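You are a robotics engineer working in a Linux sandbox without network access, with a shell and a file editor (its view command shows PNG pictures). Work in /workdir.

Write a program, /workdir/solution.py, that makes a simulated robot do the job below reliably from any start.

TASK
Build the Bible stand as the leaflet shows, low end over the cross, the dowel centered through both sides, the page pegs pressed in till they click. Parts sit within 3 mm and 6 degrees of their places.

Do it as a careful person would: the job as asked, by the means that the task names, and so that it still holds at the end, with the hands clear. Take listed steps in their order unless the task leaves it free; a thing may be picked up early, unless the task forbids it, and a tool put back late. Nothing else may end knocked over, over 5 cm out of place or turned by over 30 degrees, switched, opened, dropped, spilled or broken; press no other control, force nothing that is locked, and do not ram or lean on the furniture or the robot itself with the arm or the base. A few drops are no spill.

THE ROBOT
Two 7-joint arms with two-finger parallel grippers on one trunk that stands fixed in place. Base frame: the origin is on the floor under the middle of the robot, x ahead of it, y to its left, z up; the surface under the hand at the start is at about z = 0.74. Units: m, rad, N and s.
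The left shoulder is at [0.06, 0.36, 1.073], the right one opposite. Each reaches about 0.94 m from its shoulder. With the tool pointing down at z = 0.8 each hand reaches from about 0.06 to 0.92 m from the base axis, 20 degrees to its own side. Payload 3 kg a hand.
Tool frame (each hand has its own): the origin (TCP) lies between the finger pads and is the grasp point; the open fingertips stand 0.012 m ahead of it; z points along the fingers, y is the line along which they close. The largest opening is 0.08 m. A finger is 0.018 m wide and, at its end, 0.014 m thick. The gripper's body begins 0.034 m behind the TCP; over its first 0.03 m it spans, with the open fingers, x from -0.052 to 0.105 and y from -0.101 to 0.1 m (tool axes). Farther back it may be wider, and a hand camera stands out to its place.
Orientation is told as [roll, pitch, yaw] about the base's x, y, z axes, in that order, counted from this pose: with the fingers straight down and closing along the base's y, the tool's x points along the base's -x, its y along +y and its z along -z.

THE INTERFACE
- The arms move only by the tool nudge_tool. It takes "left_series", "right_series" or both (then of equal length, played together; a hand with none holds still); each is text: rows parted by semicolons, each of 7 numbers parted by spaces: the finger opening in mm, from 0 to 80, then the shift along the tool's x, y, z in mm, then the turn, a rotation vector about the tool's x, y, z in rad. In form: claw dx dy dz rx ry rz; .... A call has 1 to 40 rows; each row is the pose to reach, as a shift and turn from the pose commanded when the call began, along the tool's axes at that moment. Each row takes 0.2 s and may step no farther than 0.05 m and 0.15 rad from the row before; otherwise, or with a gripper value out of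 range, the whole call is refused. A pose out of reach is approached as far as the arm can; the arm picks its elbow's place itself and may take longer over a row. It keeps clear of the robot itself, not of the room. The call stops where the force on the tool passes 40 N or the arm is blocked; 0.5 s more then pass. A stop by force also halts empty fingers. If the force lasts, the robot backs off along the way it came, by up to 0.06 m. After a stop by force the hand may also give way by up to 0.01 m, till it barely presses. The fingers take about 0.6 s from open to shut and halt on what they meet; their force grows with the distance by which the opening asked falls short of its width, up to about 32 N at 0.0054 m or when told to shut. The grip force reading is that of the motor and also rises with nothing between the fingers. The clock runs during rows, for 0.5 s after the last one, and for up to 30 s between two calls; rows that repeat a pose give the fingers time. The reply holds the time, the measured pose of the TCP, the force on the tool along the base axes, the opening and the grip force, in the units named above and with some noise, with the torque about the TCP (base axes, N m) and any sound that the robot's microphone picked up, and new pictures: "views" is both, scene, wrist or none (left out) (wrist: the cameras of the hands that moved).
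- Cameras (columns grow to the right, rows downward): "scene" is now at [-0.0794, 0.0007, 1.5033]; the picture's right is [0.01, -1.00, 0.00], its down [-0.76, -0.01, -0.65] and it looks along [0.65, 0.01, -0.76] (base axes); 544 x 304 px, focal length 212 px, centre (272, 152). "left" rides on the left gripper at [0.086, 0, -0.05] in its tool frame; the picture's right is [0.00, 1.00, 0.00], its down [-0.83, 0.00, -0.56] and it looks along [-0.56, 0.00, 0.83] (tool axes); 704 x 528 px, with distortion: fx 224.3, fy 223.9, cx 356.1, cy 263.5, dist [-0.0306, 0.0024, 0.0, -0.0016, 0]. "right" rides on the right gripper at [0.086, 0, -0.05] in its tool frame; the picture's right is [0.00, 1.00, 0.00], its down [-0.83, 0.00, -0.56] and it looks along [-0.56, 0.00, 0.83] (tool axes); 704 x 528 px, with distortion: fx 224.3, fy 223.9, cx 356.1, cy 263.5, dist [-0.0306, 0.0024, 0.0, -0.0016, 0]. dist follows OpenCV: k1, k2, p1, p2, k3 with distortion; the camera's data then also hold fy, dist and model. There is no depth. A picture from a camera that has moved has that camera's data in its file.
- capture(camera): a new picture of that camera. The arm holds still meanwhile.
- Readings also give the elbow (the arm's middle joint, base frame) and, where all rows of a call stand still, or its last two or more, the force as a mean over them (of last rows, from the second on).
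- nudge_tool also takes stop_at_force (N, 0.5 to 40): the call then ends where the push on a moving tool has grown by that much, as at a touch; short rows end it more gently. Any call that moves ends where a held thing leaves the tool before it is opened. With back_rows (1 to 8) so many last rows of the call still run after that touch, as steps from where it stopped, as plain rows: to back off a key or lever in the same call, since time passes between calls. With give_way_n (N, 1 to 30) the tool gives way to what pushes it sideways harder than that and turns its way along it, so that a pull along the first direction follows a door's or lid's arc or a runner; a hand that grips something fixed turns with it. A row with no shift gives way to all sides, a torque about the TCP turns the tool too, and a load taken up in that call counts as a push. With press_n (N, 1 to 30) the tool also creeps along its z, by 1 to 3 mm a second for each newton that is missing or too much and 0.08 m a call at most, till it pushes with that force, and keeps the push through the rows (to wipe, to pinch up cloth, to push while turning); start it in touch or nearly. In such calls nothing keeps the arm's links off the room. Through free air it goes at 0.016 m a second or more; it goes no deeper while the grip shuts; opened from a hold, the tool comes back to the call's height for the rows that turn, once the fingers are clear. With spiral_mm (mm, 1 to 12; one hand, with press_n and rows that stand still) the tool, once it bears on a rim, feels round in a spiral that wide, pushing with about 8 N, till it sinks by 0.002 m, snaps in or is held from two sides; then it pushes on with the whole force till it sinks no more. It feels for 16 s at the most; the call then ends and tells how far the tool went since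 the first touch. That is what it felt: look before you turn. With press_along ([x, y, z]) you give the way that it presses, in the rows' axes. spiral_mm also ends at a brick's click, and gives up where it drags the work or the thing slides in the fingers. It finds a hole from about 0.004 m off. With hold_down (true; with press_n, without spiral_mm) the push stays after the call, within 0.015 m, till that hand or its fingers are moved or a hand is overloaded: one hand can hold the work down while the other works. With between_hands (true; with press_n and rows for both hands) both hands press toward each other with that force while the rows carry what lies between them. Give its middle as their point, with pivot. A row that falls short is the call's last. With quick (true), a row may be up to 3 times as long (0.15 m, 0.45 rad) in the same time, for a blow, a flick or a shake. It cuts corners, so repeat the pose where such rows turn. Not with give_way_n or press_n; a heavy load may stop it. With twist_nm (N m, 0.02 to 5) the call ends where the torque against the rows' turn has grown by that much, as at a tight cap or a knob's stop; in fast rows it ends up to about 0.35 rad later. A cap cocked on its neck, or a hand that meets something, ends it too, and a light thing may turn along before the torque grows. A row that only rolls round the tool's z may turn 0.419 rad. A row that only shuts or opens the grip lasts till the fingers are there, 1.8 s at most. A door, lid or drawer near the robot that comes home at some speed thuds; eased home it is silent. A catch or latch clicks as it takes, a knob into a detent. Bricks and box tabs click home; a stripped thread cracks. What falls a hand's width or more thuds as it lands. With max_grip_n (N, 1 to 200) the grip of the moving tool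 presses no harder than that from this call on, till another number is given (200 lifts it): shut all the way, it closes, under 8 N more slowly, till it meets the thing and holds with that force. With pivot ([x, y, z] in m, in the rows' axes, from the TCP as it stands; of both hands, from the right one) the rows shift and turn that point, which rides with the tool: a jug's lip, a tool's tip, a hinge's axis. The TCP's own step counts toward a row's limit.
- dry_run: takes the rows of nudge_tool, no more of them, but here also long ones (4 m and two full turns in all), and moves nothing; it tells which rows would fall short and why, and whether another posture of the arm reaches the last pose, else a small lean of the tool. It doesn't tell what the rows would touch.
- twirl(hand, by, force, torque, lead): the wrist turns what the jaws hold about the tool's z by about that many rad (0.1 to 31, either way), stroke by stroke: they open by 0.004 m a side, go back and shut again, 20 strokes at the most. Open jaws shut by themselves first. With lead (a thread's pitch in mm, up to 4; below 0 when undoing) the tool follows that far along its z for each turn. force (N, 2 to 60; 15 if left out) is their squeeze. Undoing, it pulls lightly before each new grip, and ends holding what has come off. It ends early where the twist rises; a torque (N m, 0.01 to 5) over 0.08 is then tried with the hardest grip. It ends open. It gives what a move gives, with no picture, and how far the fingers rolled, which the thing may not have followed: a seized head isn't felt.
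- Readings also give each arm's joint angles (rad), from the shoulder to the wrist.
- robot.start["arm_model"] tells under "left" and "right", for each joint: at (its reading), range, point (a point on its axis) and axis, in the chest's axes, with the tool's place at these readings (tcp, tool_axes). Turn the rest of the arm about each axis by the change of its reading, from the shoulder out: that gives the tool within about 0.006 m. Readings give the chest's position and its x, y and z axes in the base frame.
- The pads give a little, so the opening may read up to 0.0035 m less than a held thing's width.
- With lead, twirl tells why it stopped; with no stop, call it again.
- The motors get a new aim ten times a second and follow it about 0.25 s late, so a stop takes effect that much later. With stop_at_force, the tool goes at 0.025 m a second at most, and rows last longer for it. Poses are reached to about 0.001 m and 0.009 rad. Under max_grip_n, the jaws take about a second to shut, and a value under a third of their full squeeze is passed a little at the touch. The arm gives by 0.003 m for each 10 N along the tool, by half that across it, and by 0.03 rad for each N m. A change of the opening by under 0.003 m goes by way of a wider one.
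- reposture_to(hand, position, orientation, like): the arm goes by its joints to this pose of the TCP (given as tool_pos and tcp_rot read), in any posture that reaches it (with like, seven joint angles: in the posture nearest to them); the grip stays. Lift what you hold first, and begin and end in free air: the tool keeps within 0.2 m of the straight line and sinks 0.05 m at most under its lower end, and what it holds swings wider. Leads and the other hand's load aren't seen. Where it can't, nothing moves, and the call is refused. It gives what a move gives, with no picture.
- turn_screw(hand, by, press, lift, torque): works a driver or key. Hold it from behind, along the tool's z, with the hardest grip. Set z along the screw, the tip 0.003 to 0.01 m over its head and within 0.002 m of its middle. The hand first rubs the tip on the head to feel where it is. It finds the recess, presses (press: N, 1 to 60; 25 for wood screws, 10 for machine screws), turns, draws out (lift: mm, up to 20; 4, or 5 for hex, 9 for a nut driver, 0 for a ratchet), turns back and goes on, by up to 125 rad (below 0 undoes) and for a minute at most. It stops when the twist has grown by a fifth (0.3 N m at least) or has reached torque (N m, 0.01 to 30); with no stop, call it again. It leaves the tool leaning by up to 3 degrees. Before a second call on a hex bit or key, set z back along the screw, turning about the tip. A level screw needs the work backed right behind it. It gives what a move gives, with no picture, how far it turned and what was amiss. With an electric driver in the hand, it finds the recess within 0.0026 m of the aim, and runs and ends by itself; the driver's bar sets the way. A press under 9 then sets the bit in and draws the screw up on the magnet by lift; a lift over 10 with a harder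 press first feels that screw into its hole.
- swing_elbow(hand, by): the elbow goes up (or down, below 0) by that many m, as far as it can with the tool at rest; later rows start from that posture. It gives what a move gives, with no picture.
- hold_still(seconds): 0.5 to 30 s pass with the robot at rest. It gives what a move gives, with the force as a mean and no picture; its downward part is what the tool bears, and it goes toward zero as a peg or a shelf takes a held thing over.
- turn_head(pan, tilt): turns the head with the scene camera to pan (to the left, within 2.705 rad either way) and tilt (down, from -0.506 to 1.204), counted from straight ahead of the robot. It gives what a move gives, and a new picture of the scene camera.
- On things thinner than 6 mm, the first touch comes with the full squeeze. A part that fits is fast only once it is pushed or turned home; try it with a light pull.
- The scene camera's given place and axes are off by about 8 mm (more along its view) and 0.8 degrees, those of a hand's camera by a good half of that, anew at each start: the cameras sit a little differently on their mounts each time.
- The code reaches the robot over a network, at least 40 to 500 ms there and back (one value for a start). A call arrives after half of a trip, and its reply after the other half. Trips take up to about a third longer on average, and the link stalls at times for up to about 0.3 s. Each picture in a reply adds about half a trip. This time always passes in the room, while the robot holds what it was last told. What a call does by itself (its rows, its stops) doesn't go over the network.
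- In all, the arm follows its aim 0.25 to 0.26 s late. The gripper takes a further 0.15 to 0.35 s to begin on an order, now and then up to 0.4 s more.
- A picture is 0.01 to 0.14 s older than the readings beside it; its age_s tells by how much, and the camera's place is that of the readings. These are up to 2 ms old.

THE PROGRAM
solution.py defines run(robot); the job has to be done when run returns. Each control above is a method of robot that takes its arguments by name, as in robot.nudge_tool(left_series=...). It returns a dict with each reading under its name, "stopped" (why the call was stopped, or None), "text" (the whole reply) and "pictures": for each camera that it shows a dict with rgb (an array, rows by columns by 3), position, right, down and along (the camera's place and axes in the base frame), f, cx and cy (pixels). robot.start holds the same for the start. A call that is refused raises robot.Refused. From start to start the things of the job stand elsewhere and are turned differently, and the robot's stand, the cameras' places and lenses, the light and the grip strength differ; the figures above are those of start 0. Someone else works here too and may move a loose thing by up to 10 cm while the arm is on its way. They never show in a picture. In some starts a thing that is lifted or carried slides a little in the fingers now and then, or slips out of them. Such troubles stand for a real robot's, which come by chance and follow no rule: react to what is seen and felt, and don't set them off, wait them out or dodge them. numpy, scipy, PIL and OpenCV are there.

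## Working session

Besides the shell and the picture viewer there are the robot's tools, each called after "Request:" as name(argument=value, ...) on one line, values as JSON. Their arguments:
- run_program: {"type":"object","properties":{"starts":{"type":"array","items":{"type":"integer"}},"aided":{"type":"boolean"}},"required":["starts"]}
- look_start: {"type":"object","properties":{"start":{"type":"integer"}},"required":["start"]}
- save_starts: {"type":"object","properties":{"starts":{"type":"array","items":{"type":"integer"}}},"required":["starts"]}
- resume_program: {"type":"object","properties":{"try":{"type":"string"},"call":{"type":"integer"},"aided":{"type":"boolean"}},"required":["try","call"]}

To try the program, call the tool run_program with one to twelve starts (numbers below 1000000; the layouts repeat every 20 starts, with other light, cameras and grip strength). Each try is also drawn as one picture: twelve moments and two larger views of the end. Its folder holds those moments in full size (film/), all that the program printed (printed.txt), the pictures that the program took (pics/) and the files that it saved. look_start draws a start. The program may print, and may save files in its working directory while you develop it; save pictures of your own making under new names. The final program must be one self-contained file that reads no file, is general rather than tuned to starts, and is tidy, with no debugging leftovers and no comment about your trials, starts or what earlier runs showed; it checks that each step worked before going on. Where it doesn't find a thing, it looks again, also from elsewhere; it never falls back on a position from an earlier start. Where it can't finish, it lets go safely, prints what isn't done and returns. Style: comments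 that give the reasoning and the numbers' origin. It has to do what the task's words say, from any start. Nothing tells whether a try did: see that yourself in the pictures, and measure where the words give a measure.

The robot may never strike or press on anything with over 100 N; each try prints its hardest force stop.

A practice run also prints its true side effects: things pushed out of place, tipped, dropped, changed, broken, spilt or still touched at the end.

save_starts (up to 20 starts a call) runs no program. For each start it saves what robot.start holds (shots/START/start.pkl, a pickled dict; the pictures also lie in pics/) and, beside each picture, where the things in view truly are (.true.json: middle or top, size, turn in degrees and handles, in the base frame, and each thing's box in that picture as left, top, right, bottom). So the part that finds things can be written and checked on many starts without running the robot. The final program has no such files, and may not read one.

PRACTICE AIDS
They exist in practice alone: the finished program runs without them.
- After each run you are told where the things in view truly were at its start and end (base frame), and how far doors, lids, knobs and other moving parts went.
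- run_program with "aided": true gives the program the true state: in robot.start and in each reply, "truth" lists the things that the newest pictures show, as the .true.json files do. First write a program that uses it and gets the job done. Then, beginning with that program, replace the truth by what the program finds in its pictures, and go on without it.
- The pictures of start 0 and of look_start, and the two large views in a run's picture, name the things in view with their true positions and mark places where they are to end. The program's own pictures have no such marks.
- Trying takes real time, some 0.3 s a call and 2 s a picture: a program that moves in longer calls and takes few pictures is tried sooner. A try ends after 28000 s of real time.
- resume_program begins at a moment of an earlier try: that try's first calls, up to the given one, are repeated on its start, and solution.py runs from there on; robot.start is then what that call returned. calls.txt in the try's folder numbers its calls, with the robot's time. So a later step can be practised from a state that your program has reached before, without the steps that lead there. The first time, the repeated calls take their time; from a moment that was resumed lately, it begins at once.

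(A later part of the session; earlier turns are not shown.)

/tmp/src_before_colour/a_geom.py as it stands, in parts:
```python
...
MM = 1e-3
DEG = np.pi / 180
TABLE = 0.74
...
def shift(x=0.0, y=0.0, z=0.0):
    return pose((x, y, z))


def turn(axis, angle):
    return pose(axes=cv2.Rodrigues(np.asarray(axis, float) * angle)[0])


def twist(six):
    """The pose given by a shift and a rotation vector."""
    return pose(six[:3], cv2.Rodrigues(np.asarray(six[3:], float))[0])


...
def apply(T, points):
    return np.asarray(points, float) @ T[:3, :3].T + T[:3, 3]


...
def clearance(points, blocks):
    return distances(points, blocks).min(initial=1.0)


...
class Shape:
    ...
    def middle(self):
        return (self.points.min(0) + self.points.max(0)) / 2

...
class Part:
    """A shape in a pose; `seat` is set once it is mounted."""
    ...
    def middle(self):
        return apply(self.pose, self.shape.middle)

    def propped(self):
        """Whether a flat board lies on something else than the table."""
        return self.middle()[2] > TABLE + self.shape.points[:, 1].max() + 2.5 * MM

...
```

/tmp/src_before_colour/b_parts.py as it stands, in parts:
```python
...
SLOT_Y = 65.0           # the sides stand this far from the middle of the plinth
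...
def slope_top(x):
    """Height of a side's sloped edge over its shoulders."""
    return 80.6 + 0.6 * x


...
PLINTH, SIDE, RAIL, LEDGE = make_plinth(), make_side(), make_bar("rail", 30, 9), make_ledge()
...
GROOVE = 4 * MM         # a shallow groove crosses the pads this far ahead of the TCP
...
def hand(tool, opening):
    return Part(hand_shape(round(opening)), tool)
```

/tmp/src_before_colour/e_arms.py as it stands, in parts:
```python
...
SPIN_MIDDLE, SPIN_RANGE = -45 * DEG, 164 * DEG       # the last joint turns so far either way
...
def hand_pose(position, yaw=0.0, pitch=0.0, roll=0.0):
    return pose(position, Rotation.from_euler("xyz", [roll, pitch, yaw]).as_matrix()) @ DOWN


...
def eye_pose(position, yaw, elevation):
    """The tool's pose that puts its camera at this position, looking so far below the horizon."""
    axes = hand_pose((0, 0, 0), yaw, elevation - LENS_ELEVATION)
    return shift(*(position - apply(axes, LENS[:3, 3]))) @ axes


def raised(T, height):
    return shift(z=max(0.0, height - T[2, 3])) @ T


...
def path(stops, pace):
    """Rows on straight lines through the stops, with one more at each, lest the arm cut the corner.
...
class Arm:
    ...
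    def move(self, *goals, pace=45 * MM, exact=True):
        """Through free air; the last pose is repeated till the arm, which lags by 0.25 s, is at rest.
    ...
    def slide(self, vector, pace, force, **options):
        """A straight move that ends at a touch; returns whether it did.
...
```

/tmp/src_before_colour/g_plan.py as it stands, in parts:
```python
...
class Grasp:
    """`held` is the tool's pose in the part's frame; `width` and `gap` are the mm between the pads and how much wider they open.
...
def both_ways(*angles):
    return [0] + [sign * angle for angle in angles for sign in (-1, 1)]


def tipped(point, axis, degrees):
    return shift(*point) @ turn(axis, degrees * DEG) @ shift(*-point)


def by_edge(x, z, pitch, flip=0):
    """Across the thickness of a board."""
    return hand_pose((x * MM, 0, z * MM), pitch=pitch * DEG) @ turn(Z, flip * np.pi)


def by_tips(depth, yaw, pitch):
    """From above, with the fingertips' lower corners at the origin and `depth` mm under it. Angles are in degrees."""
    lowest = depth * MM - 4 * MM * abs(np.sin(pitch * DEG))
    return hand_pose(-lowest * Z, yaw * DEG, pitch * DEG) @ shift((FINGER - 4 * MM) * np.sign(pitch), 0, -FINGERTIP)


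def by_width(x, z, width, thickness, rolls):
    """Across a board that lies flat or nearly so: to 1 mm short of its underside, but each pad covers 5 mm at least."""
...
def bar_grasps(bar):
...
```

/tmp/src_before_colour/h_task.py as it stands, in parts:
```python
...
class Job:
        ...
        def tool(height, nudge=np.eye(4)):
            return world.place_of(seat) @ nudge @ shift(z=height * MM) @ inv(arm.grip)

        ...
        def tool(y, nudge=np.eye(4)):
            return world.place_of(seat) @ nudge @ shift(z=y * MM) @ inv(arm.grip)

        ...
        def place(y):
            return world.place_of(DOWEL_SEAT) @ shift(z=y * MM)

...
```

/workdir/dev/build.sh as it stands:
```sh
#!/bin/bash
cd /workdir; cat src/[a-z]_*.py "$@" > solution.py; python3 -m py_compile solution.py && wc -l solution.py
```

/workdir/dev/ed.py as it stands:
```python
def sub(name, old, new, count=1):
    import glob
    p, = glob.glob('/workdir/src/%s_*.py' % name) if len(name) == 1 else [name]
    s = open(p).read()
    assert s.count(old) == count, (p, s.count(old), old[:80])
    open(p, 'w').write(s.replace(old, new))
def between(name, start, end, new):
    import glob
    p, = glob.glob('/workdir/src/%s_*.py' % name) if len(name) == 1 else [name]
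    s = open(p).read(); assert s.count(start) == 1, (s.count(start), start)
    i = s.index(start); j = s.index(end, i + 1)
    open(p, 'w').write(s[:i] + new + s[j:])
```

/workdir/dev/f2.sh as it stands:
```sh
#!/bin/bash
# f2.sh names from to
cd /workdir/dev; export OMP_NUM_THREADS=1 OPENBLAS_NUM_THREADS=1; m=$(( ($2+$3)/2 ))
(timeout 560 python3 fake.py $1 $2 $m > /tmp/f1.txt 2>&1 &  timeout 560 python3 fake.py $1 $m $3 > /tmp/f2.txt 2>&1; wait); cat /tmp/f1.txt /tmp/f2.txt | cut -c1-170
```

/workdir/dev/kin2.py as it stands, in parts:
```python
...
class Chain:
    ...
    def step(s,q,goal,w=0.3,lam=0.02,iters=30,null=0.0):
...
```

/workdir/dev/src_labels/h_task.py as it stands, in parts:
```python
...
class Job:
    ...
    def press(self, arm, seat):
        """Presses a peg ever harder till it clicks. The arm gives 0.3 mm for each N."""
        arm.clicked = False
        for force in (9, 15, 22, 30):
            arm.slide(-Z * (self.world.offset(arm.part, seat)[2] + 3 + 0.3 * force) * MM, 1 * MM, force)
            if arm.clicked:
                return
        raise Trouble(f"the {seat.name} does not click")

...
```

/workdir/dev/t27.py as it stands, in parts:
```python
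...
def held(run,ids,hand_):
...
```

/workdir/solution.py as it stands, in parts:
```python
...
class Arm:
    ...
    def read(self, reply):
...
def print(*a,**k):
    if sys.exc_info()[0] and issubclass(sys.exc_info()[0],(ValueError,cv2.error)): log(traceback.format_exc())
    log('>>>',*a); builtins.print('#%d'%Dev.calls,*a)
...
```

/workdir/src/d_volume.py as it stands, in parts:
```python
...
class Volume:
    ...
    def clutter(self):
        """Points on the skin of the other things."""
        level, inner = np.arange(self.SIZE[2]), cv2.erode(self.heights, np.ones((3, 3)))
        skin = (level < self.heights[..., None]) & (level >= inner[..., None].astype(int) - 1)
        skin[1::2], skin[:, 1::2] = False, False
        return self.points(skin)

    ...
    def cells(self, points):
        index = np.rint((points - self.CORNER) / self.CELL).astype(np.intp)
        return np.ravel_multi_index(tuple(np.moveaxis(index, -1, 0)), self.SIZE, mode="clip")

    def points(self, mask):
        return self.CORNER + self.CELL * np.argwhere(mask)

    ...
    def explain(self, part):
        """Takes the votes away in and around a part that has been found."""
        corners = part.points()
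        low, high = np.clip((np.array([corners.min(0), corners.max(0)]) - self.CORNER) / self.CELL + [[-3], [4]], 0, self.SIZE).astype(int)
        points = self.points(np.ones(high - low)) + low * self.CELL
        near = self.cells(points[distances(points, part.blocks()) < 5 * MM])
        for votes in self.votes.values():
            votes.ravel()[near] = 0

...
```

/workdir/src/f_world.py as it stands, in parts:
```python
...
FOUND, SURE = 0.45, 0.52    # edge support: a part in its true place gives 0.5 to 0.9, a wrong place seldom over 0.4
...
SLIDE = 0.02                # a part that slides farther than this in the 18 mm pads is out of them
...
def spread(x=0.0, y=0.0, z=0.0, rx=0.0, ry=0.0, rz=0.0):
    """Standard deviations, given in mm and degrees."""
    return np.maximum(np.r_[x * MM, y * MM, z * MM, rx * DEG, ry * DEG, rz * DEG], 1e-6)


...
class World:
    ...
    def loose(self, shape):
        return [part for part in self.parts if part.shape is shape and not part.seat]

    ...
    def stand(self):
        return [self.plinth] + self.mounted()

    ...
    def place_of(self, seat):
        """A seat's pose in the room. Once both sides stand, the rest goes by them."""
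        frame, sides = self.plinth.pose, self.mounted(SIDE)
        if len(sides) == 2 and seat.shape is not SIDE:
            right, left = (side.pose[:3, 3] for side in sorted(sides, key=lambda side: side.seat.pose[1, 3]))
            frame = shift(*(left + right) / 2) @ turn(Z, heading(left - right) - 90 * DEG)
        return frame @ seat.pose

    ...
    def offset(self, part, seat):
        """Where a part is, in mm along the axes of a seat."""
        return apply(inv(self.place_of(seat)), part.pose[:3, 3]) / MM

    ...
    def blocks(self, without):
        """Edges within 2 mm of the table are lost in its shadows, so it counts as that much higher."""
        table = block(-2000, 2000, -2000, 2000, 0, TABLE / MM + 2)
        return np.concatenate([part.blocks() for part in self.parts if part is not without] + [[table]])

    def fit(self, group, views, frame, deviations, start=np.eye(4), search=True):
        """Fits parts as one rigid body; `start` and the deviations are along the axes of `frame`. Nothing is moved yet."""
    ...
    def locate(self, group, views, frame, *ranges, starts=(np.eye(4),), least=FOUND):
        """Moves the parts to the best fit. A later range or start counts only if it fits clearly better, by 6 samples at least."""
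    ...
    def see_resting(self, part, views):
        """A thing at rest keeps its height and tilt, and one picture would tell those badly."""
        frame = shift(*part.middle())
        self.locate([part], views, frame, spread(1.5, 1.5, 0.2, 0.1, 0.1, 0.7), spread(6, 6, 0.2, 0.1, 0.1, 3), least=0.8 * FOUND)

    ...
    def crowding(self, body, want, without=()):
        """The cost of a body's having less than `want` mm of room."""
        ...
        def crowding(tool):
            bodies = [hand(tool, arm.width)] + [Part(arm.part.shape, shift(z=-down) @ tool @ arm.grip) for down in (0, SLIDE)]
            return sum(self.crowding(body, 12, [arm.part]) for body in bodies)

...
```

```bash
cd /workdir/dev; cat > e.py <<'E'
from ed import *
sub('h','''        """Presses a peg ever harder till it clicks. The arm gives 0.3 mm for each N."""''','''        """Presses a peg ever harder till it clicks. The arm gives 0.3 mm for each N; sideways it yields, lest the pin bind."""''')
sub('h','''* MM, 1 * MM, force)''','''* MM, 1 * MM, force, give_way_n=2)''')
E
python e.py; cat > /tmp/tail.py <<'E'
RESUME=[(26,69,356)]; SKIP_SURVEY=True
E
cd ..; dev/build.sh dev/hook.py /tmp/tail.py
```

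```text
2059 solution.py
```

Request:
resume_program(try="026_start69", call=356, aided=true)

```text
start 69: the program ran to its end; ended at 823 s after 98 calls; force stops 0; side effects: none; picture: runs/027_start69/film.png
truly, at the start (base frame, m): stand plinth middle [0.516, -0.009, 0.751], turned -94.0 degrees; sloped stand side middle [0.497, -0.168, 0.815], turned -95.0 degrees; sloped stand side middle [0.493, -0.206, 0.815], turned -95.0 degrees; notched rail middle [0.536, 0.203, 0.76], turned -5.0 degrees; notched rail middle [0.539, 0.237, 0.76], turned -5.0 degrees; notched rail middle [0.542, 0.271, 0.76], turned -5.0 degrees; book ledge middle [0.545, 0.305, 0.772], turned -5.0 degrees; long dowel middle [0.387, 0.072, 0.757], turned -90.0 degrees; page peg middle [0.558, 0.149, 0.757], turned 50.0 degrees; page peg middle [0.333, 0.147, 0.757], turned -125.0 degrees; side holder middle [0.495, -0.187, 0.748], turned -5.0 degrees; dowel rest middle [0.387, 0.015, 0.748], turned -90.0 degrees; bible stand leaflet middle [0.716, -0.074, 0.873], turned -89.0 degrees; rail holder middle [0.54, 0.254, 0.746], turned -5.0 degrees; orange highlighter barrel middle [0.465, -0.383, 0.783], turned -78.0 degrees; purple highlighter barrel middle [0.523, -0.383, 0.783], turned -84.0 degrees
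truly, at the end (base frame, m): stand plinth middle [0.516, -0.008, 0.751], turned -94.0 degrees; sloped stand side middle [0.521, 0.056, 0.818], turned -93.0 degrees; sloped stand side middle [0.512, -0.073, 0.818], turned -93.0 degrees; notched rail middle [0.498, -0.007, 0.815], turned -94.0 degrees; notched rail middle [0.536, -0.01, 0.838], turned -94.0 degrees; notched rail middle [0.574, -0.012, 0.861], turned -94.0 degrees; book ledge middle [0.459, -0.005, 0.803], turned -94.0 degrees; long dowel middle [0.552, -0.01, 0.795], turned -94.0 degrees; page peg middle [0.456, -0.045, 0.838], turned 106.0 degrees; page peg middle [0.461, 0.035, 0.838], turned -131.0 degrees; green highlighter barrel middle [0.407, -0.383, 0.783], turned -99.0 degrees; blue ink cartridge middle [0.412, -0.495, 0.782], turned -90.0 degrees; orange highlighter barrel middle [0.465, -0.383, 0.783], turned -78.0 degrees; purple ink cartridge middle [0.412, -0.537, 0.782], turned -90.0 degrees; purple highlighter barrel middle [0.523, -0.383, 0.783], turned -84.0 degrees; orange ink cartridge middle [0.412, -0.579, 0.782], turned -90.0 degrees
truly, parts that move: light switch rocker turns from -7 (shut) to 7 (open) degrees: 7 at the start, 7 to 7 on the way, 7 at the end
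#420 At the left peg: the left peg does not sit.
#454 The stand is built.
#454 GOOD 1.3 0.1 0.6 0.2 0.9 0.7 1.1 1.3 1.2 t=823 wall 1202 cpu 29 pics 126
```

```bash
cd /workdir; cut -c1-230 runs/027_start69/log.txt | grep -v -E "locate #[0-9]+ plinth|  pick|settle"
```

```text
resumed (26, 69, 356)
      #360 t=659.8 rep left | l[-0.17 -0.67 -0.01  2.62 -0.01  1.19 -0.17] | r[-0.08 -0.67 -0.08  2.61 -0.06  1.19 -0.12]
== right peg  (call 360, t=660) wall 875 cpu 2
  locate #363 peg+0 v[97] sup 0.71/0.71 x [ 0.25 -0.21  0.01] [ 0.  0. -0.] seat [ 89.72 199.86 -80.09] [ -0.13   0.05 -71.99]
    slide #364 left asked [ -0.37  -0.45 -57.19] went [ -1.9  -0.6 -55.6] stop False F [-0.05  0.21 -0.14] w 27.5
  locate #365 peg+0 v[97, 98] sup 0.72/0.72 x [-0.05 -0.04  0.03] [ 0.  0. -0.] seat [ 89.67 199.82 -80.06] [ -0.13   0.06 -71.99]
    slide #367 left asked [ -0.19   0.12 -30.06] went [ -1.2  -0.5 -30. ] stop False F [ 0.18 -0.03 -0.15] w 27.5
    fingers #369 left 0 w 11.0 F [-0.15  0.    0.13] q [ 0.26  0.55  0.12  2.21 -0.16  0.39 -0.8 ]
    slide #370 left asked [ 0.  0. 30.] went [ 0.9  0.2 30.9] stop False F [ 0.22 -0.08 -0.36] w 11.0
    carried #372 left at 0.92
  locate #375 peg+0 v[99, 100] sup 0.56/0.59/0.51/0.30/0.52/0.46 x [-0.73 -0.28  0.2 ] [ 0.15  0.41 -0.  ] seat [ 0.46  2.54 41.1 ] [-0.31  0.5  -0.11]
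      #381 t=695.9 nud stopped in row 5 (left hand): touch
    slide #381 left asked [ -0.   -0.  -15.5] went [ 0.7  0.9 -4.4] stop True F [ 0.3 -0.6 -1.4] w 11.0
  locate #383 peg+0 v[101, 102] sup 0.57/0.60/0.28/0.43/0.58/0.58 x [ 1.15  0.07 -0.68] [-0.05  0.29 -0.  ] seat [-1.04  0.75  7.77] [ 0.29  0.35 -0.08]
      #384 t=699.9 nud stopped in row 10 (left hand): touch
    slide #384 left asked [ -0.    -0.   -13.47] went [ 0.3 -0.5 -3.1] stop True F [ 0.5  0.2 -0.7] w 11.0
      #385 t=703.2 nud heard: snap | stopped in row 14 (left hand): touch
    slide #385 left asked [ -0.    -0.   -12.17] went [ 0.2 -0.3 -3.9] stop True F [-0.5 -0.1  0.2] w 11.0
    fingers #386 left 21 w 20.9 F [-0.06  0.15  0.38] q [ 0.59  0.41  0.2   2.16 -0.16  0.58  0.58]
  locate #389 peg+0 v[103, 104] sup 0.63 x [ 0.17 -0.01  0.05] [-0.12  0.15  0.  ] seat [ 0.17 -0.01  0.05] [-0.12  0.15 -0.  ]
== left peg  (call 389, t=707) wall 980 cpu 6
  locate #394 peg+0 v[105] sup 0.76/0.75 x [ 0.45 -0.24  0.02] [ 0.    0.01 -0.  ] seat [-134.63  103.5   -79.97] [-0.19 -0.32 -9.39]
    slide #395 left asked [ -2.2   -0.78 -61.37] went [ -3.1  -0.2 -60.9] stop False F [0.16 0.28 0.3 ] w 27.8
  locate #396 peg+0 v[105, 106] sup 0.72/0.72 x [-0.01  0.01  0.05] [ 0.    0.01 -0.  ] seat [-134.64  103.51  -79.92] [-0.2  -0.32 -9.39]
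    slide #398 left asked [ -0.07  -0.61 -29.72] went [ -1.2  -1.8 -30.4] stop False F [-0.1  -0.19 -0.01] w 27.8
    fingers #401 left 0 w 11.2 F [0.15 0.06 0.09] q [ 0.57  0.27  0.03  2.84 -0.25  0.03  0.62]
    slide #402 left asked [ 0.  0. 30.] went [ 1.2  0.8 30.8] stop False F [ 0.11  0.05 -0.01] w 11.2
    carried #404 left at 0.90
  locate #407 peg+0 v[107, 108] sup 0.61/0.62/0.25/0.33/0.54/0.57 x [ 0.62  0.02 -0.65] [-0.01  0.07 -0.  ] seat [ 0.35  1.03 37.95] [ 0.   -0.05  0.25]
      #412 t=751.0 nud stopped in row 6 (left hand): touch
    slide #412 left asked [ -0.    -0.   -16.45] went [ 0.   0.3 -5.6] stop True F [-0.5  0.5  0.4] w 11.2
  locate #414 peg+0 v[109, 110] sup 0.59/0.57/0.57/0.49/0.50/0.61 x [ 0.88  0.02 -0.7 ] [-0.02  0.44  0.  ] seat [-1.01  0.34  7.56] [0.16 0.48 0.23]
      #415 t=755.2 nud stopped in row 10 (left hand): touch
    slide #415 left asked [ -0.    -0.   -13.26] went [ 0.1  0.2 -3.5] stop True F [ 1.  -0.7 -1.1] w 11.2
      #416 t=757.8 nud heard: snap | stopped in row 10 (left hand): touch
    slide #416 left asked [ -0.    -0.   -11.56] went [ 0.5 -0.3 -3. ] stop True F [ 0.7 -0.1 -0.9] w 11.3
    fingers #417 left 21 w 21.2 F [0.17 0.31 0.06] q [ 0.42  0.3   0.25  2.34 -0.15  0.51  0.46]
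  locate #420 peg+0 v[111, 112] sup 0.52 x [-0.11 -0.02 -2.77] [-0.03 -0.13 -0.  ] seat [-0.11 -0.02 -2.77] [-0.03 -0.13  0.  ]
>>> At the left peg: the left peg does not sit.
== survey  (call 423, t=773) wall 1114 cpu 10
      #439 t=798.5 rep left | l[-0.16 -0.67 -0.01  2.62 -0.01  1.19 -0.17] | r[-0.09 -0.68 -0.08  2.62 -0.05  1.19 -0.13]
  review [('plinth', '0.75', True), ('side', '0.73', True), ('side', '0.69', True), ('rail', '0.86', True), ('rail', '0.80', True), ('rail', '0.83', True), ('dowel', '0.79', True), ('ledge', '0.64', True), ('peg', '0.71', True)]
  find_all v113-126 8s missing {}
    plinth sup 0.81 [516.46  -8.45 762.  ] [-0.   -0.   -3.57] truth err 0.7 tilt 0
    side sup 0.73 [511.98 -73.36 762.17] [ 0.01  0.08 -3.45] truth err 0.4 tilt 0 right side [-0.43 -0.06  0.17] [0.01 0.08 0.13]
    side sup 0.71 [520.61  56.39 762.22] [ 0.14  0.07 -3.34] truth err 0.5 tilt 0 left side [ 0.1  -0.03  0.22] [0.14 0.07 0.23]
    rail sup 0.88 [498.11  -7.   829.74] [  0.04   0.02 -93.83] truth err 0.3 tilt 0 low rail [-0.28 -0.24 -0.25] [ 0.04  0.02 -0.02]
    rail sup 0.82 [574.07 -12.16 875.25] [ -0.11  -0.03 -93.63] truth err 0.8 tilt 0 top rail [-0.17 -0.11 -0.34] [-0.11 -0.03  0.18]
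    rail sup 0.84 [535.94  -9.9  852.48] [  0.25   0.03 -93.75] truth err 0.5 tilt 0 middle rail [ 0.11 -0.31 -0.31] [0.25 0.03 0.06]
    dowel sup 0.80 [552.21  -9.71 795.21] [-90.82  78.01  -4.65] truth err 0.4 tilt 0 dowel [0.46 0.18 1.16] [0.   0.18 0.  ]
    ledge sup 0.72 [458.42  -4.9  829.77] [  0.12  -0.05 -93.77] truth err 0.6 tilt 0 ledge [ 0.26  0.01 -0.22] [ 0.12 -0.05  0.03]
    peg sup 0.72 [456.32 -44.8  829.93] [-1.01 -0.26 -3.72] truth err 1.0 tilt 0 right peg [ 0.57 -0.22 -0.06] [-1.01 -0.26  0.  ]
    peg sup 0.65 [461.78  34.76 830.29] [-0.42 -1.58 -3.89] truth err 0.8 tilt 0 left peg [ 0.73 -0.47  0.29] [-0.42 -1.58  0.01]
>>> The stand is built.
>>> GOOD 1.3 0.1 0.6 0.2 0.9 0.7 1.1 1.3 1.2 t=823 wall 1202 cpu 29 pics 126
```

```bash
cd /workdir; dev/build.sh; python - <<'E'
import ast,re,collections
s=open('solution.py').read(); t=ast.parse(s)
names=collections.Counter(re.findall(r'[A-Za-z_]\w*',re.sub(r'#.*','',s)))
defs=set()
for n in ast.walk(t):
    if isinstance(n,(ast.FunctionDef,ast.ClassDef)): defs.add(n.name)
    if isinstance(n,ast.Name) and isinstance(n.ctx,ast.Store): defs.add(n.id)
    if isinstance(n,ast.Attribute) and isinstance(n.ctx,ast.Store): defs.add(n.attr)
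    if isinstance(n,ast.arg): defs.add(n.arg)
    if isinstance(n,ast.alias): defs.add(n.asname or n.name)
print('once',[d for d in defs if names[d]<2])
loads={n.attr for n in ast.walk(t) if isinstance(n,ast.Attribute) and isinstance(n.ctx,ast.Load)}
print('attrs never read',{n.attr for n in ast.walk(t) if isinstance(n,ast.Attribute) and isinstance(n.ctx,ast.Store)}-loads)
for f in ast.walk(t):
    if isinstance(f,ast.FunctionDef):
        st={n.id for n in ast.walk(f) if isinstance(n,ast.Name) and isinstance(n.ctx,ast.Store)}|{a.arg for a in f.args.args}
        ld={n.id for n in ast.walk(f) if isinstance(n,ast.Name) and isinstance(n.ctx,ast.Load)}
        if st-ld-{'_','self'}: print(f.name,st-ld-{'_','self'})
L=[len(l) for l in s.split('\n')]; print(len(L),'lines; >120:',sum(x>120 for x in L),'>130:',sum(x>130 for x in L),'>140:',sum(x>140 for x in L),max(L))
E
grep -n -i -E "trial|start [0-9]|earlier|tried|debug|truth|pickle|open\(|run [0-9]" solution.py; head -5 solution.py
```

```text
1931 solution.py
once ['run']
attrs never read set()
1932 lines; >120: 71 >130: 21 >140: 2 151
1034:        self.tried = []         # the tool's poses for the grasps made or tried so far
1462:            # A part that is still there was not got by the grasps that were tried on it.
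1463:            yield 10 * sum(np.less(apart(way[-1], tool), (15 * MM, 12 * DEG)).all() for tool in world.tried)
1555:# If a part does not enter twice, the cameras are taken to be off, and it is tried 1 mm to each side.
1664:        self.world.tried.append(part.pose @ grasp.tool)
import heapq
from functools import cache, cached_property
from itertools import product

import cv2
```

```bash
cd /workdir; awk 'length>120 {print FILENAME":"FNR": "$0}' src/*.py | sed 's/^src\///; s/_[a-z]*\.py//'
```

```text
c:43:         return cv2.resize(2 * shares.reshape(uv.shape[:2]).astype(np.float32), (columns, rows), interpolation=cv2.INTER_NEAREST)
c:87:         moved = [self.view.pixels(apply(inv(self.eye(x + d)) @ self.place(x + d), point)) for d in 1e-5 * np.eye(len(x))]
c:180:              for a, b in cv2.BFMatcher().knnMatch(features[i][1], features[j][1], k=2) if a.distance < 0.75 * b.distance]
d:26:         self.ground = self.CORNER + self.CELL * np.stack(np.meshgrid(range(nx), range(ny), 0, indexing="ij"), -1)[:, :, 0]
d:31:             maps, depths = (cv2.remap(image, *plain, cv2.INTER_NEAREST) for image in (self.classify(view, full), view.depths(known, 4)))
d:36:                 layer, limit = (cv2.warpPerspective(image, H, (ny, nx), flags=cv2.WARP_INVERSE_MAP) for image in (maps, depths))
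d:55:         foot = cv2.morphologyEx(np.uint8((heights > 2) & (self.ground[..., 0] > 0.56)), cv2.MORPH_OPEN, np.ones((1, 51)))
d:77:         """For each pixel, up to `full` points for each colour, for none of them, for counting at all, and for an edge."""
d:91:             change = np.sqrt(sum(cv2.Sobel(view.image, -1, *axis, scale=1 / 8) ** 2 for axis in ((0, 1), (1, 0))).sum(2))
d:108:             means.append(np.where(points[..., 2] < TABLE - 2 * MM, below, cells.ravel()[self.cells(points)]).mean(1, dtype=np.float32))
d:118:         low, high = np.clip((np.array([corners.min(0), corners.max(0)]) - self.CORNER) / self.CELL + [[-3], [4]], 0, self.SIZE).astype(int)
d:153:         poses[:, :3, 3] = random.choice(seeds, count) - np.einsum("nij,nj->ni", poses[:, :3, :3], random.choice(inside, count))
e:51:         count = int(max(np.linalg.norm(b[:3] - a[:3]) / pace, (np.linalg.norm(b[3:5] - a[3:5]) + abs(b[5] - a[5])) / 0.13)) + 1
e:66:         self.shoulder = robot.start["chest position"] + np.dot(robot.start["arm_model"][name]["point"][0], robot.start["chest axes"])
e:81:         return {self.name + "_series": "; ".join(f"{self.opening:.1f} " + " ".join(f"{v:.4f}" for v in row) for row in rows)}
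e:104:         """A cost for how awkward a pose is. Near the table the hand may lean 65 degrees before the arm's links come too low."""
e:108:         if abs(spin) > SPIN_RANGE - 7 * DEG or abs(yaw) > 176 * DEG or slant > lean or not 0.25 < np.linalg.norm(reach) < 0.77:
e:114:         return abs(self.sign * yaw + 20 * DEG) + (slant / 45) ** 2 + 15 * max(0, -self.sign * tool[1, 3]) + 25 * max(0, upward - 0.35)
e:151:         """Left to itself, the elbow may drift over to the other arm; straight up it is 0.3 m or more from the middle."""
e:156:         """To the side, and into one and the same posture, so that no twist of the joints is carried from step to step."""
e:163:             self.read(self.robot.reposture_to(hand=self.name, position=goal[:3, 3].tolist(), orientation=[0, 0, 0], like=PARKED))
e:180:             if not angles.any() and abs(along) < 1.2 * MM and np.linalg.norm(miss - along * way) < tolerance * (1 + attempt / 10):
e:183:             aim = shift(*share * miss) @ self.tool @ shift(*tip) @ twist(np.r_[0, 0, 0, 0.8 * angles]) @ inv(shift(*tip))
f:30: # In the leaflet's order. The far side goes in first and the rails from the lowest up, so that nothing is in the next one's way.
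f:32:          [Seat(f"{name} rail", RAIL, (x, 0, bar_top(RAIL, x)), ACROSS) for name, x in zip(("low", "middle", "top"), NOTCHES[1:])] +
f:34:          [Seat(f"{name} peg", PEG, (NOTCHES[0], y, bar_top(LEDGE, NOTCHES[0]))) for name, y in (("right", -PEG_Y), ("left", PEG_Y))])
f:74:         over = [part for part in self.loose(shape) if (np.abs(apply(inv(self.plinth.pose), part.points())[:, :2]) < 0.08).all(1).any()]
f:116:         """Fits parts as one rigid body; `start` and the deviations are along the axes of `frame`. Nothing is moved yet."""
f:120:             sights += [Sight(view, part.shape, lambda x, inside=inside: frame @ twist(x) @ inside, others) for view in views]
f:126:         """Moves the parts to the best fit. A later range or start counts only if it fits clearly better, by 6 samples at least."""
f:139:         sights = [Sight(view, part.shape, lambda x, T=part.pose: T, self.blocks(part), lambda x, T=view.eye: T @ twist(x))
f:146:         self.locate([part], views, frame, spread(1.5, 1.5, 0.2, 0.1, 0.1, 0.7), spread(6, 6, 0.2, 0.1, 0.1, 3), least=0.8 * FOUND)
f:263:         room = clearance(apply(inv(body.pose), self.clutter[np.linalg.norm(self.clutter - body.middle(), axis=1) < 0.2]), body.shape.blocks)
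f:267:         """Up, across and down. With a part, high enough even if that slides down in the fingers, and no higher, lest it fall far."""
f:272:             bodies = [hand(tool, arm.width)] + [Part(arm.part.shape, shift(z=-down) @ tool @ arm.grip) for down in (0, SLIDE)]
f:277:             if all(crowding(tool) < allowed for tool in path([raised(arm.tool, height), raised(goal, height)], 15 * MM)):
g:12:     """`held` is the tool's pose in the part's frame; `width` and `gap` are the mm between the pads and how much wider they open.
g:54:         yield Grasp(abs(x - 8) / 12 + (19 - depth) / 4 + abs(pitch + 31) / 8, by_edge(x, slope_top(x) - depth, pitch), 9, gap)
g:58:     for (x, z, pitch), extra, flip, depth, lean in product(edges, both_ways(20, 40), (0, 1), (6, -3), both_ways(12, 24)):
g:60:         yield Grasp(9 + abs(extra) / 10 + (6 - depth) / 3 + abs(lean) / 2, held, 9, 9 + abs(lean) / 2, tipped(held[:3, 3], held[:3, 0], lean))
g:68:     for x, depth, pitch, roll, gap in product((-8, -30, 30, -85, 85), (4, 1, -2), both_ways(15, 30), both_ways(5, 10, 15), (22, 16, 10, 6)):
g:75:         for cost, *rest in by_width(x, -bar.height / 2, bar.height, bar.thickness, both_ways(15, 30, 45)) if x < 0 else []:
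g:89:         yield Grasp(abs(tilt) / 4 + (height - 16) / 2, hand_pose(height * MM * Z, pitch=tilt * DEG) @ shift(z=-GROOVE), 11.5, gap)
g:90:     # A lying peg is held in the pads' corners: the hand then leans as far one way at the table as the other way at the ledge.
g:94:     # Where that has no room, any hold will do to lay it elsewhere: across, aslant (it then comes straight) or by its ends.
g:98:         yield Grasp(12 + abs(slant) / 4 + width / 6, held, width, 12 + abs(slant) / 3, tipped(height * MM * Z, X, slant))
g:101: GRASPS = {SIDE: [*side_grasps()], RAIL: [*bar_grasps(RAIL)], LEDGE: [*bar_grasps(LEDGE)], DOWEL: [*dowel_grasps()], PEG: [*peg_grasps()]}
g:175:                 for body in (Part(part.shape, T), hand(T @ held, 60), hand(T @ tool, 30), hand(T @ tool @ shift(z=-0.09), 30)):
g:183:         """The cost of having the other hand take the part and set it in; its grasp, and the symmetry that goes with it."""
g:191:                 yield np.inf if room < 5 or part.gap(hand(part.pose @ tool, grasp.opening)) < 1.5 * MM else max(0, 15 - room) / 3
g:197:         """The cost of the best way to begin: a part, an arm, a grasp, and which of the part's twin poses that refers to."""
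g:230:         """The tool's pose to lay its part down in: for each way of turning it the roomiest spot, then the best to take it from."""
g:241:         best = [cheapest(zip(shift(*spot) @ turn(Z, yaw * DEG) @ inv(foot) for spot in world.spots), costs) for yaw in range(-180, 180, 40)]
g:242:         best = [(cost + min(self.prospect(part, option[0]), 100), option[0] @ arm.tool) for cost, option in best if option]
g:246:         """The cost of drawing a lying part to a roomier spot and taking it there; the arm, its pose on the part, and the way."""
g:258:             holds = [shift(*half * up) @ by_tips(0, yaw, pitch) for yaw, pitch in product(both_ways(45, 90, 135), both_ways(20))]
g:265:             return sum(5 * world.crowding(Part(part.shape, shift(*share * ways[i] + 12 * MM * Z) @ part.pose), 10, [part]) for share in (0.3, 0.65, 1))
g:273:             yield 100 * np.linalg.norm(ways[i]) + 4000 * part.propped() * max(0, np.linalg.norm(world.drawn + ways[i]) - 0.04)
g:274:             # Drawn by a point off its centre of weight, it swings round; pressed at its lower end, it spares what it lies on.
h:40:         """Finds all parts and which of them sit in their seats. For a missing one it looks again, from farther out and in."""
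h:46:                     arm.move(eye_pose(np.array([x, (y + outward) * arm.sign, z]), yaw * arm.sign * DEG, elevation * DEG), exact=False)
h:68:         """The tool's pose for a look at the stand. Leaning back by over 22 degrees, the wrist would come straight and flip."""
h:83:         # The dowel's tip shows only from in front, and from about as far over as it is; the hands keep 21 cm apart where they can.
h:141:                 rows = [arm.tool] * 6 + path([arm.tool, shift(*way) @ arm.tool], 4 * MM)      # the push takes a second to build up
h:204:         """Lays the held part on a free spot of the table. Its pose in the fingers may be in doubt, so it feels its way down."""
h:252:         """Presses a peg ever harder till it clicks. The arm gives 0.3 mm for each N; sideways it yields, lest the pin bind."""
h:294:             world.locate([dowel], views, place(-SLOT_Y), spread(0.5, 0.5, 3, 2, 2), starts=[np.eye(4), turn(Y, 7 * DEG)])
h:326:             # The hand's body and its camera, one on each side of the right side, leave it the stretch from y = -30 to -4.
h:340:                 if not arm.slide(world.place_of(seat)[:3, 2] * (at + step - world.offset(dowel, seat)[2]) * MM, 2 * MM, 5, give_way_n=1):
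h:369:         """After any trouble, and at the end, the whole table is looked over anew; the work goes on from what is seen."""
h:382:             except (Trouble, self.robot.Refused, ValueError, cv2.error) as trouble:     # the last two: a useless picture
```

```bash
cd /workdir/dev; rm -rf /tmp/src_prewrap; cp -r ../src /tmp/src_prewrap; cat > e.py <<'E'
from ed import *
def br(f,before,after,indent):
    "break between two texts"
    sub(f,before+' '+after,before+'\n'+' '*indent+after)
sub('a','import heapq\n','''"""Builds the Bible stand: two sides, the dowel, three rails, the ledge and two pegs, in the leaflet's order.

The hands' cameras look the table over, and the kit's shapes are fitted to the edges in their pictures.
Each part is seen again before it is gripped, in the fingers over its seat, and in its seat with the hands off.
If any of this fails, the hands let go, the table is looked over anew, and the work goes on from what is seen.
"""
import heapq
''')
sub('c','''        return cv2.resize(2 * shares.reshape(uv.shape[:2]).astype(np.float32), (columns, rows), interpolation=cv2.INTER_NEAREST)''',
'''        coarse = 2 * shares.reshape(uv.shape[:2]).astype(np.float32)
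        return cv2.resize(coarse, (columns, rows), interpolation=cv2.INTER_NEAREST)''')
br('c','self.place(x + d), point))','for d in 1e-5',17)
br('c','features[j][1], k=2)','if a.distance',13)
sub('d','''        self.ground = self.CORNER + self.CELL * np.stack(np.meshgrid(range(nx), range(ny), 0, indexing="ij"), -1)[:, :, 0]''',
'''        grid = np.stack(np.meshgrid(range(nx), range(ny), 0, indexing="ij"), -1)[:, :, 0]
        self.ground = self.CORNER + self.CELL * grid''')
br('d','cv2.INTER_NEAREST)','for image in (self.classify',28)
br('d','flags=cv2.WARP_INVERSE_MAP)','for image',32)
sub('d','''        foot = cv2.morphologyEx(np.uint8((heights > 2) & (self.ground[..., 0] > 0.56)), cv2.MORPH_OPEN, np.ones((1, 51)))''',
'''        at_the_back = np.uint8((heights > 2) & (self.ground[..., 0] > 0.56))
        foot = cv2.morphologyEx(at_the_back, cv2.MORPH_OPEN, np.ones((1, 51)))''')
sub('d','For each pixel, up to `full` points for each colour, for none of them, for counting at all, and for an edge.','For each pixel, up to `full` points for each colour, for none of them, for counting at all, for an edge.')
sub('d','''            change = np.sqrt(sum(cv2.Sobel(view.image, -1, *axis, scale=1 / 8) ** 2 for axis in ((0, 1), (1, 0))).sum(2))
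            edges = change ** 2 / (change ** 2 + (5 + 0.06 * view.image.mean(2)) ** 2)''',
'''            change = sum(cv2.Sobel(view.image, -1, *axis, scale=1 / 8) ** 2 for axis in ((0, 1), (1, 0))).sum(2)
            edges = change / (change + (5 + 0.06 * view.image.mean(2)) ** 2)''')
sub('d','''            means.append(np.where(points[..., 2] < TABLE - 2 * MM, below, cells.ravel()[self.cells(points)]).mean(1, dtype=np.float32))''',
'''            values = np.where(points[..., 2] < TABLE - 2 * MM, below, cells.ravel()[self.cells(points)])
            means.append(values.mean(1, dtype=np.float32))''')
sub('d','''        corners = part.points()
        low, high = np.clip((np.array([corners.min(0), corners.max(0)]) - self.CORNER) / self.CELL + [[-3], [4]], 0, self.SIZE).astype(int)''',
'''        box = np.array([part.points().min(0), part.points().max(0)])
        low, high = np.clip((box - self.CORNER) / self.CELL + [[-3], [4]], 0, self.SIZE).astype(int)''')
sub('d','''        poses[:, :3, 3] = random.choice(seeds, count) - np.einsum("nij,nj->ni", poses[:, :3, :3], random.choice(inside, count))''',
'''        poses[:, :3, 3] = random.choice(seeds, count)
        poses[:, :3, 3] -= np.einsum("nij,nj->ni", poses[:, :3, :3], random.choice(inside, count))''')
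sub('e','''        count = int(max(np.linalg.norm(b[:3] - a[:3]) / pace, (np.linalg.norm(b[3:5] - a[3:5]) + abs(b[5] - a[5])) / 0.13)) + 1''',
'''        angle = np.linalg.norm(b[3:5] - a[3:5]) + abs(b[5] - a[5])
        count = int(max(np.linalg.norm(b[:3] - a[:3]) / pace, angle / 0.13)) + 1     # a row may turn 0.15 rad''')
sub('e','''        self.shoulder = robot.start["chest position"] + np.dot(robot.start["arm_model"][name]["point"][0], robot.start["chest axes"])''',
'''        in_chest = robot.start["arm_model"][name]["point"][0]
        self.shoulder = robot.start["chest position"] + np.dot(in_chest, robot.start["chest axes"])''')
sub('e','''        return {self.name + "_series": "; ".join(f"{self.opening:.1f} " + " ".join(f"{v:.4f}" for v in row) for row in rows)}''',
'''        text = "; ".join(f"{self.opening:.1f} " + " ".join(f"{v:.4f}" for v in row) for row in rows)
        return {self.name + "_series": text}''')
sub('e','A cost for how awkward a pose is. Near the table the hand may lean 65 degrees before the arm\'s links come too low.','How awkward a pose is. Near the table the hand may lean 65 degrees before the arm\'s links come too low.')
sub('e','''        if abs(spin) > SPIN_RANGE - 7 * DEG or abs(yaw) > 176 * DEG or slant > lean or not 0.25 < np.linalg.norm(reach) < 0.77:''',
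'''        wound_up = abs(spin) > SPIN_RANGE - 7 * DEG or abs(yaw) > 176 * DEG
        if wound_up or slant > lean or not 0.25 < np.linalg.norm(reach) < 0.77:''')
sub('e','''        return abs(self.sign * yaw + 20 * DEG) + (slant / 45) ** 2 + 15 * max(0, -self.sign * tool[1, 3]) + 25 * max(0, upward - 0.35)''',
'''        across = max(0, -self.sign * tool[1, 3])
        return abs(self.sign * yaw + 20 * DEG) + (slant / 45) ** 2 + 15 * across + 25 * max(0, upward - 0.35)''')
sub('e','Left to itself, the elbow may drift over to the other arm; straight up it is 0.3 m or more from the middle.','Left to itself, the elbow may drift over to the other arm; straight up it is 0.3 m from the middle.')
sub('e','To the side, and into one and the same posture, so that no twist of the joints is carried from step to step.','To the side, and always into the same posture, so that no twist of the joints is carried on.')
br('e','position=goal[:3, 3].tolist(),','orientation',46)
sub('e','''            if not angles.any() and abs(along) < 1.2 * MM and np.linalg.norm(miss - along * way) < tolerance * (1 + attempt / 10):''',
'''            beside = np.linalg.norm(miss - along * way)
            if not angles.any() and abs(along) < 1.2 * MM and beside < tolerance * (1 + attempt / 10):''')
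sub('e','''            aim = shift(*share * miss) @ self.tool @ shift(*tip) @ twist(np.r_[0, 0, 0, 0.8 * angles]) @ inv(shift(*tip))''',
'''            about_tip = shift(*tip) @ twist(np.r_[0, 0, 0, 0.8 * angles]) @ inv(shift(*tip))
            aim = shift(*share * miss) @ self.tool @ about_tip''')
sub('f',"# In the leaflet's order. The far side goes in first and the rails from the lowest up, so that nothing is in the next one's way.","# In the leaflet's order. The far side goes in first and the rails from the lowest up,\n# so that nothing is in the next one's way.")
br('f','ACROSS)','for name, x in zip',10)
br('f','NOTCHES[0])))','for name, y in',10)
br('f','for part in self.loose(shape)','if (np.abs',16)
sub('f','Fits parts as one rigid body; `start` and the deviations are along the axes of `frame`. Nothing is moved yet.','Fits parts as one body, but moves none; `start` and the deviations are along the axes of `frame`.')
br('f','@ inside, others)','for view in views]',23)
sub('f','Moves the parts to the best fit. A later range or start counts only if it fits clearly better, by 6 samples at least.','Moves the parts to the best fit. A later range or start has to fit clearly better, by 6 samples at least.')
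br('f','self.blocks(part),','lambda x, T=view.eye',24)
sub('f','''        frame = shift(*part.middle())
        self.locate([part], views, frame, spread(1.5, 1.5, 0.2, 0.1, 0.1, 0.7), spread(6, 6, 0.2, 0.1, 0.1, 3), least=0.8 * FOUND)''',
'''        ranges = spread(1.5, 1.5, 0.2, 0.1, 0.1, 0.7), spread(6, 6, 0.2, 0.1, 0.1, 3)
        self.locate([part], views, shift(*part.middle()), *ranges, least=0.8 * FOUND)''')
sub('f','''        room = clearance(apply(inv(body.pose), self.clutter[np.linalg.norm(self.clutter - body.middle(), axis=1) < 0.2]), body.shape.blocks)''',
'''        near = self.clutter[np.linalg.norm(self.clutter - body.middle(), axis=1) < 0.2]
        room = clearance(apply(inv(body.pose), near), body.shape.blocks)''')
sub('f','''"""Up, across and down. With a part, high enough even if that slides down in the fingers, and no higher, lest it fall far."""''',
'''"""Up, across and down.

        With a part, high enough even if that slides down in the fingers, and no higher, lest it fall far.
        """''')
sub('f','''            bodies = [hand(tool, arm.width)] + [Part(arm.part.shape, shift(z=-down) @ tool @ arm.grip) for down in (0, SLIDE)]
            return sum(self.crowding(body, 12, [arm.part]) for body in bodies)''',
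'''            load = [Part(arm.part.shape, shift(z=-down) @ tool @ arm.grip) for down in (0, SLIDE)]
            return sum(self.crowding(body, 12, [arm.part]) for body in [hand(tool, arm.width)] + load)''')
sub('f','''            if all(crowding(tool) < allowed for tool in path([raised(arm.tool, height), raised(goal, height)], 15 * MM)):
                break
        return raised(arm.tool, height), raised(goal, height), goal''',
'''            across = [raised(arm.tool, height), raised(goal, height)]
            if all(crowding(tool) < allowed for tool in path(across, 15 * MM)):
                break
        return *across, goal''')
sub('g','''    """`held` is the tool's pose in the part's frame; `width` and `gap` are the mm between the pads and how much wider they open.

''','''    """`held` is the tool's pose in the part's frame.

    `width` is the mm between the pads, and `gap` how much wider they open on their way in.
''')
sub('g','''        yield Grasp(abs(x - 8) / 12 + (19 - depth) / 4 + abs(pitch + 31) / 8, by_edge(x, slope_top(x) - depth, pitch), 9, gap)''',
'''        cost = abs(x - 8) / 12 + (19 - depth) / 4 + abs(pitch + 31) / 8
        yield Grasp(cost, by_edge(x, slope_top(x) - depth, pitch), 9, gap)''')
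sub('g','''    for (x, z, pitch), extra, flip, depth, lean in product(edges, both_ways(20, 40), (0, 1), (6, -3), both_ways(12, 24)):''',
'''    ways = product(edges, both_ways(20, 40), (0, 1), (6, -3), both_ways(12, 24))
    for (x, z, pitch), extra, flip, depth, lean in ways:''')
sub('g','''        yield Grasp(9 + abs(extra) / 10 + (6 - depth) / 3 + abs(lean) / 2, held, 9, 9 + abs(lean) / 2, tipped(held[:3, 3], held[:3, 0], lean))''',
'''        cost = 9 + abs(extra) / 10 + (6 - depth) / 3 + abs(lean) / 2
        yield Grasp(cost, held, 9, 9 + abs(lean) / 2, tipped(held[:3, 3], held[:3, 0], lean))''')
sub('g','''    for x, depth, pitch, roll, gap in product((-8, -30, 30, -85, 85), (4, 1, -2), both_ways(15, 30), both_ways(5, 10, 15), (22, 16, 10, 6)):''',
'''    ways = product((-8, -30, 30, -85, 85), (4, 1, -2), both_ways(15, 30), both_ways(5, 10, 15), (22, 16, 10, 6))
    for x, depth, pitch, roll, gap in ways:''')
sub('g','''        for cost, *rest in by_width(x, -bar.height / 2, bar.height, bar.thickness, both_ways(15, 30, 45)) if x < 0 else []:
            yield Grasp(4 + abs(x) / 30 + cost, *rest)''',
'''        if x < 0:       # its twin pose gives the other half
            for cost, *rest in by_width(x, -bar.height / 2, bar.height, bar.thickness, both_ways(15, 30, 45)):
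                yield Grasp(4 + abs(x) / 30 + cost, *rest)''')
sub('g','''        yield Grasp(abs(tilt) / 4 + (height - 16) / 2, hand_pose(height * MM * Z, pitch=tilt * DEG) @ shift(z=-GROOVE), 11.5, gap)''',
'''        held = hand_pose(height * MM * Z, pitch=tilt * DEG) @ shift(z=-GROOVE)
        yield Grasp(abs(tilt) / 4 + (height - 16) / 2, held, 11.5, gap)''')
sub('g',"# A lying peg is held in the pads' corners: the hand then leans as far one way at the table as the other way at the ledge.","# A lying peg is held in the pads' corners: the hand leans one way at the table, as far the other at the ledge.")
sub('g',"# Where that has no room, any hold will do to lay it elsewhere: across, aslant (it then comes straight) or by its ends.","# Without room for that, any hold will do to lay it elsewhere: across, aslant (it comes straight) or by its ends.")
sub('g','''        yield Grasp(12 + abs(slant) / 4 + width / 6, held, width, 12 + abs(slant) / 3, tipped(height * MM * Z, X, slant))''',
'''        cost = 12 + abs(slant) / 4 + width / 6
        yield Grasp(cost, held, width, 12 + abs(slant) / 3, tipped(height * MM * Z, X, slant))''')
br('g','LEDGE: [*bar_grasps(LEDGE)],','DOWEL:',10)
br('g','hand(T @ held, 60),','hand(T @ tool, 30)',29)
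sub('g','The cost of having the other hand take the part and set it in; its grasp, and the symmetry that goes with it.','The cost of having the other hand take the part and set it in; its grasp, and the symmetry for that.')
sub('g','''                yield np.inf if room < 5 or part.gap(hand(part.pose @ tool, grasp.opening)) < 1.5 * MM else max(0, 15 - room) / 3''',
'''                tight = room < 5 or part.gap(hand(part.pose @ tool, grasp.opening)) < 1.5 * MM
                yield np.inf if tight else max(0, 15 - room) / 3''')
sub('g',"The cost of the best way to begin: a part, an arm, a grasp, and which of the part's twin poses that refers to.","The cost of the best way to begin: a part, an arm, a grasp, and the twin pose that this refers to.")
sub('g',"The tool's pose to lay its part down in: for each way of turning it the roomiest spot, then the best to take it from.","The tool's pose to lay its part down in: of the roomiest spots for each turn, the best to take it from.")
br('g','for spot in world.spots), costs)','for yaw in range',16)
br('g','option[0] @ arm.tool)','for cost, option in best',16)
sub('g',"The cost of drawing a lying part to a roomier spot and taking it there; the arm, its pose on the part, and the way.","The cost of drawing a lying part to a roomier spot and taking it there; the arm, its pose, and the way.")
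br('g','by_tips(0, yaw, pitch)','for yaw, pitch in product(both_ways(45',21)
sub('g','''            return sum(5 * world.crowding(Part(part.shape, shift(*share * ways[i] + 12 * MM * Z) @ part.pose), 10, [part]) for share in (0.3, 0.65, 1))''',
'''            poses = [shift(*share * ways[i] + 12 * MM * Z) @ part.pose for share in (0.3, 0.65, 1)]
            return sum(5 * world.crowding(Part(part.shape, T), 10, [part]) for T in poses)''')
sub('g','''            yield 100 * np.linalg.norm(ways[i]) + 4000 * part.propped() * max(0, np.linalg.norm(world.drawn + ways[i]) - 0.04)''',
'''            too_far = part.propped() * max(0, np.linalg.norm(world.drawn + ways[i]) - 0.04)
            yield 100 * np.linalg.norm(ways[i]) + 4000 * too_far''')
sub('g',"# Drawn by a point off its centre of weight, it swings round; pressed at its lower end, it spares what it lies on.","# Drawn off its centre of weight, it swings round; pressed at its lower end, it spares what it lies on.")
sub('h',"Finds all parts and which of them sit in their seats. For a missing one it looks again, from farther out and in.","Finds all parts, and which sit in their seats. For a missing one it looks again, from farther out and in.")
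sub('h','''                    arm.move(eye_pose(np.array([x, (y + outward) * arm.sign, z]), yaw * arm.sign * DEG, elevation * DEG), exact=False)''',
'''                    eye = np.array([x, (y + outward) * arm.sign, z])
                    arm.move(eye_pose(eye, yaw * arm.sign * DEG, elevation * DEG), exact=False)''')
sub('h',"The tool's pose for a look at the stand. Leaning back by over 22 degrees, the wrist would come straight and flip.","The tool's pose for a look at the stand. Leaning back by over 22 degrees, the wrist would flip.")
sub('h',"# The dowel's tip shows only from in front, and from about as far over as it is; the hands keep 21 cm apart where they can.","# The dowel's tip shows only from in front, and from about as far over as it is.\n        # The hands keep 21 cm apart where they can.")
sub('h','''                rows = [arm.tool] * 6 + path([arm.tool, shift(*way) @ arm.tool], 4 * MM)      # the push takes a second to build up''',
'''                # The push takes a second to build up.
                rows = [arm.tool] * 6 + path([arm.tool, shift(*way) @ arm.tool], 4 * MM)''')
sub('h',"Lays the held part on a free spot of the table. Its pose in the fingers may be in doubt, so it feels its way down.","Lays the held part on a free spot. Its pose in the fingers may be in doubt, so it feels its way down.")
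sub('h',"Presses a peg ever harder till it clicks. The arm gives 0.3 mm for each N; sideways it yields, lest the pin bind.","Presses a peg ever harder till it clicks, yielding sideways lest it bind. The arm gives 0.3 mm for each N.")
sub('h','''            world.locate([dowel], views, place(-SLOT_Y), spread(0.5, 0.5, 3, 2, 2), starts=[np.eye(4), turn(Y, 7 * DEG)])''',
'''            starts = [np.eye(4), turn(Y, 7 * DEG)]
            world.locate([dowel], views, place(-SLOT_Y), spread(0.5, 0.5, 3, 2, 2), starts=starts)''')
sub('h',"# The hand's body and its camera, one on each side of the right side, leave it the stretch from y = -30 to -4.","# The right side passes between the hand's body and its camera, which leaves the stretch y = -30 to -4.")
sub('h','''                if not arm.slide(world.place_of(seat)[:3, 2] * (at + step - world.offset(dowel, seat)[2]) * MM, 2 * MM, 5, give_way_n=1):''',
'''                rest = at + step - world.offset(dowel, seat)[2]
                if not arm.slide(world.place_of(seat)[:3, 2] * rest * MM, 2 * MM, 5, give_way_n=1):''')
sub('h',"After any trouble, and at the end, the whole table is looked over anew; the work goes on from what is seen.","After any trouble, and at the end, the table is looked over anew; the work goes on from what is seen.")
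sub('h','''            except (Trouble, self.robot.Refused, ValueError, cv2.error) as trouble:     # the last two: a useless picture''','''            except (Trouble, self.robot.Refused, ValueError, cv2.error) as trouble:     # the last two: a bad picture''')
E
python e.py; cd ..;  awk 'length>120 {print FILENAME":"FNR": "$0}' src/*.py; dev/build.sh; cat dev/f3.sh; diff -r /tmp/src_prewrap src | grep -c '^>'
```

```text
1986 solution.py
#!/bin/bash
/workdir/dev/f2.sh "$@" > /tmp/o.txt; grep -c rounds /tmp/o.txt; grep -o "rounds [0-9]" /tmp/o.txt | sort | uniq -c;  grep -B1 -v "rounds" /tmp/o.txt | grep -v "^--"
132
```

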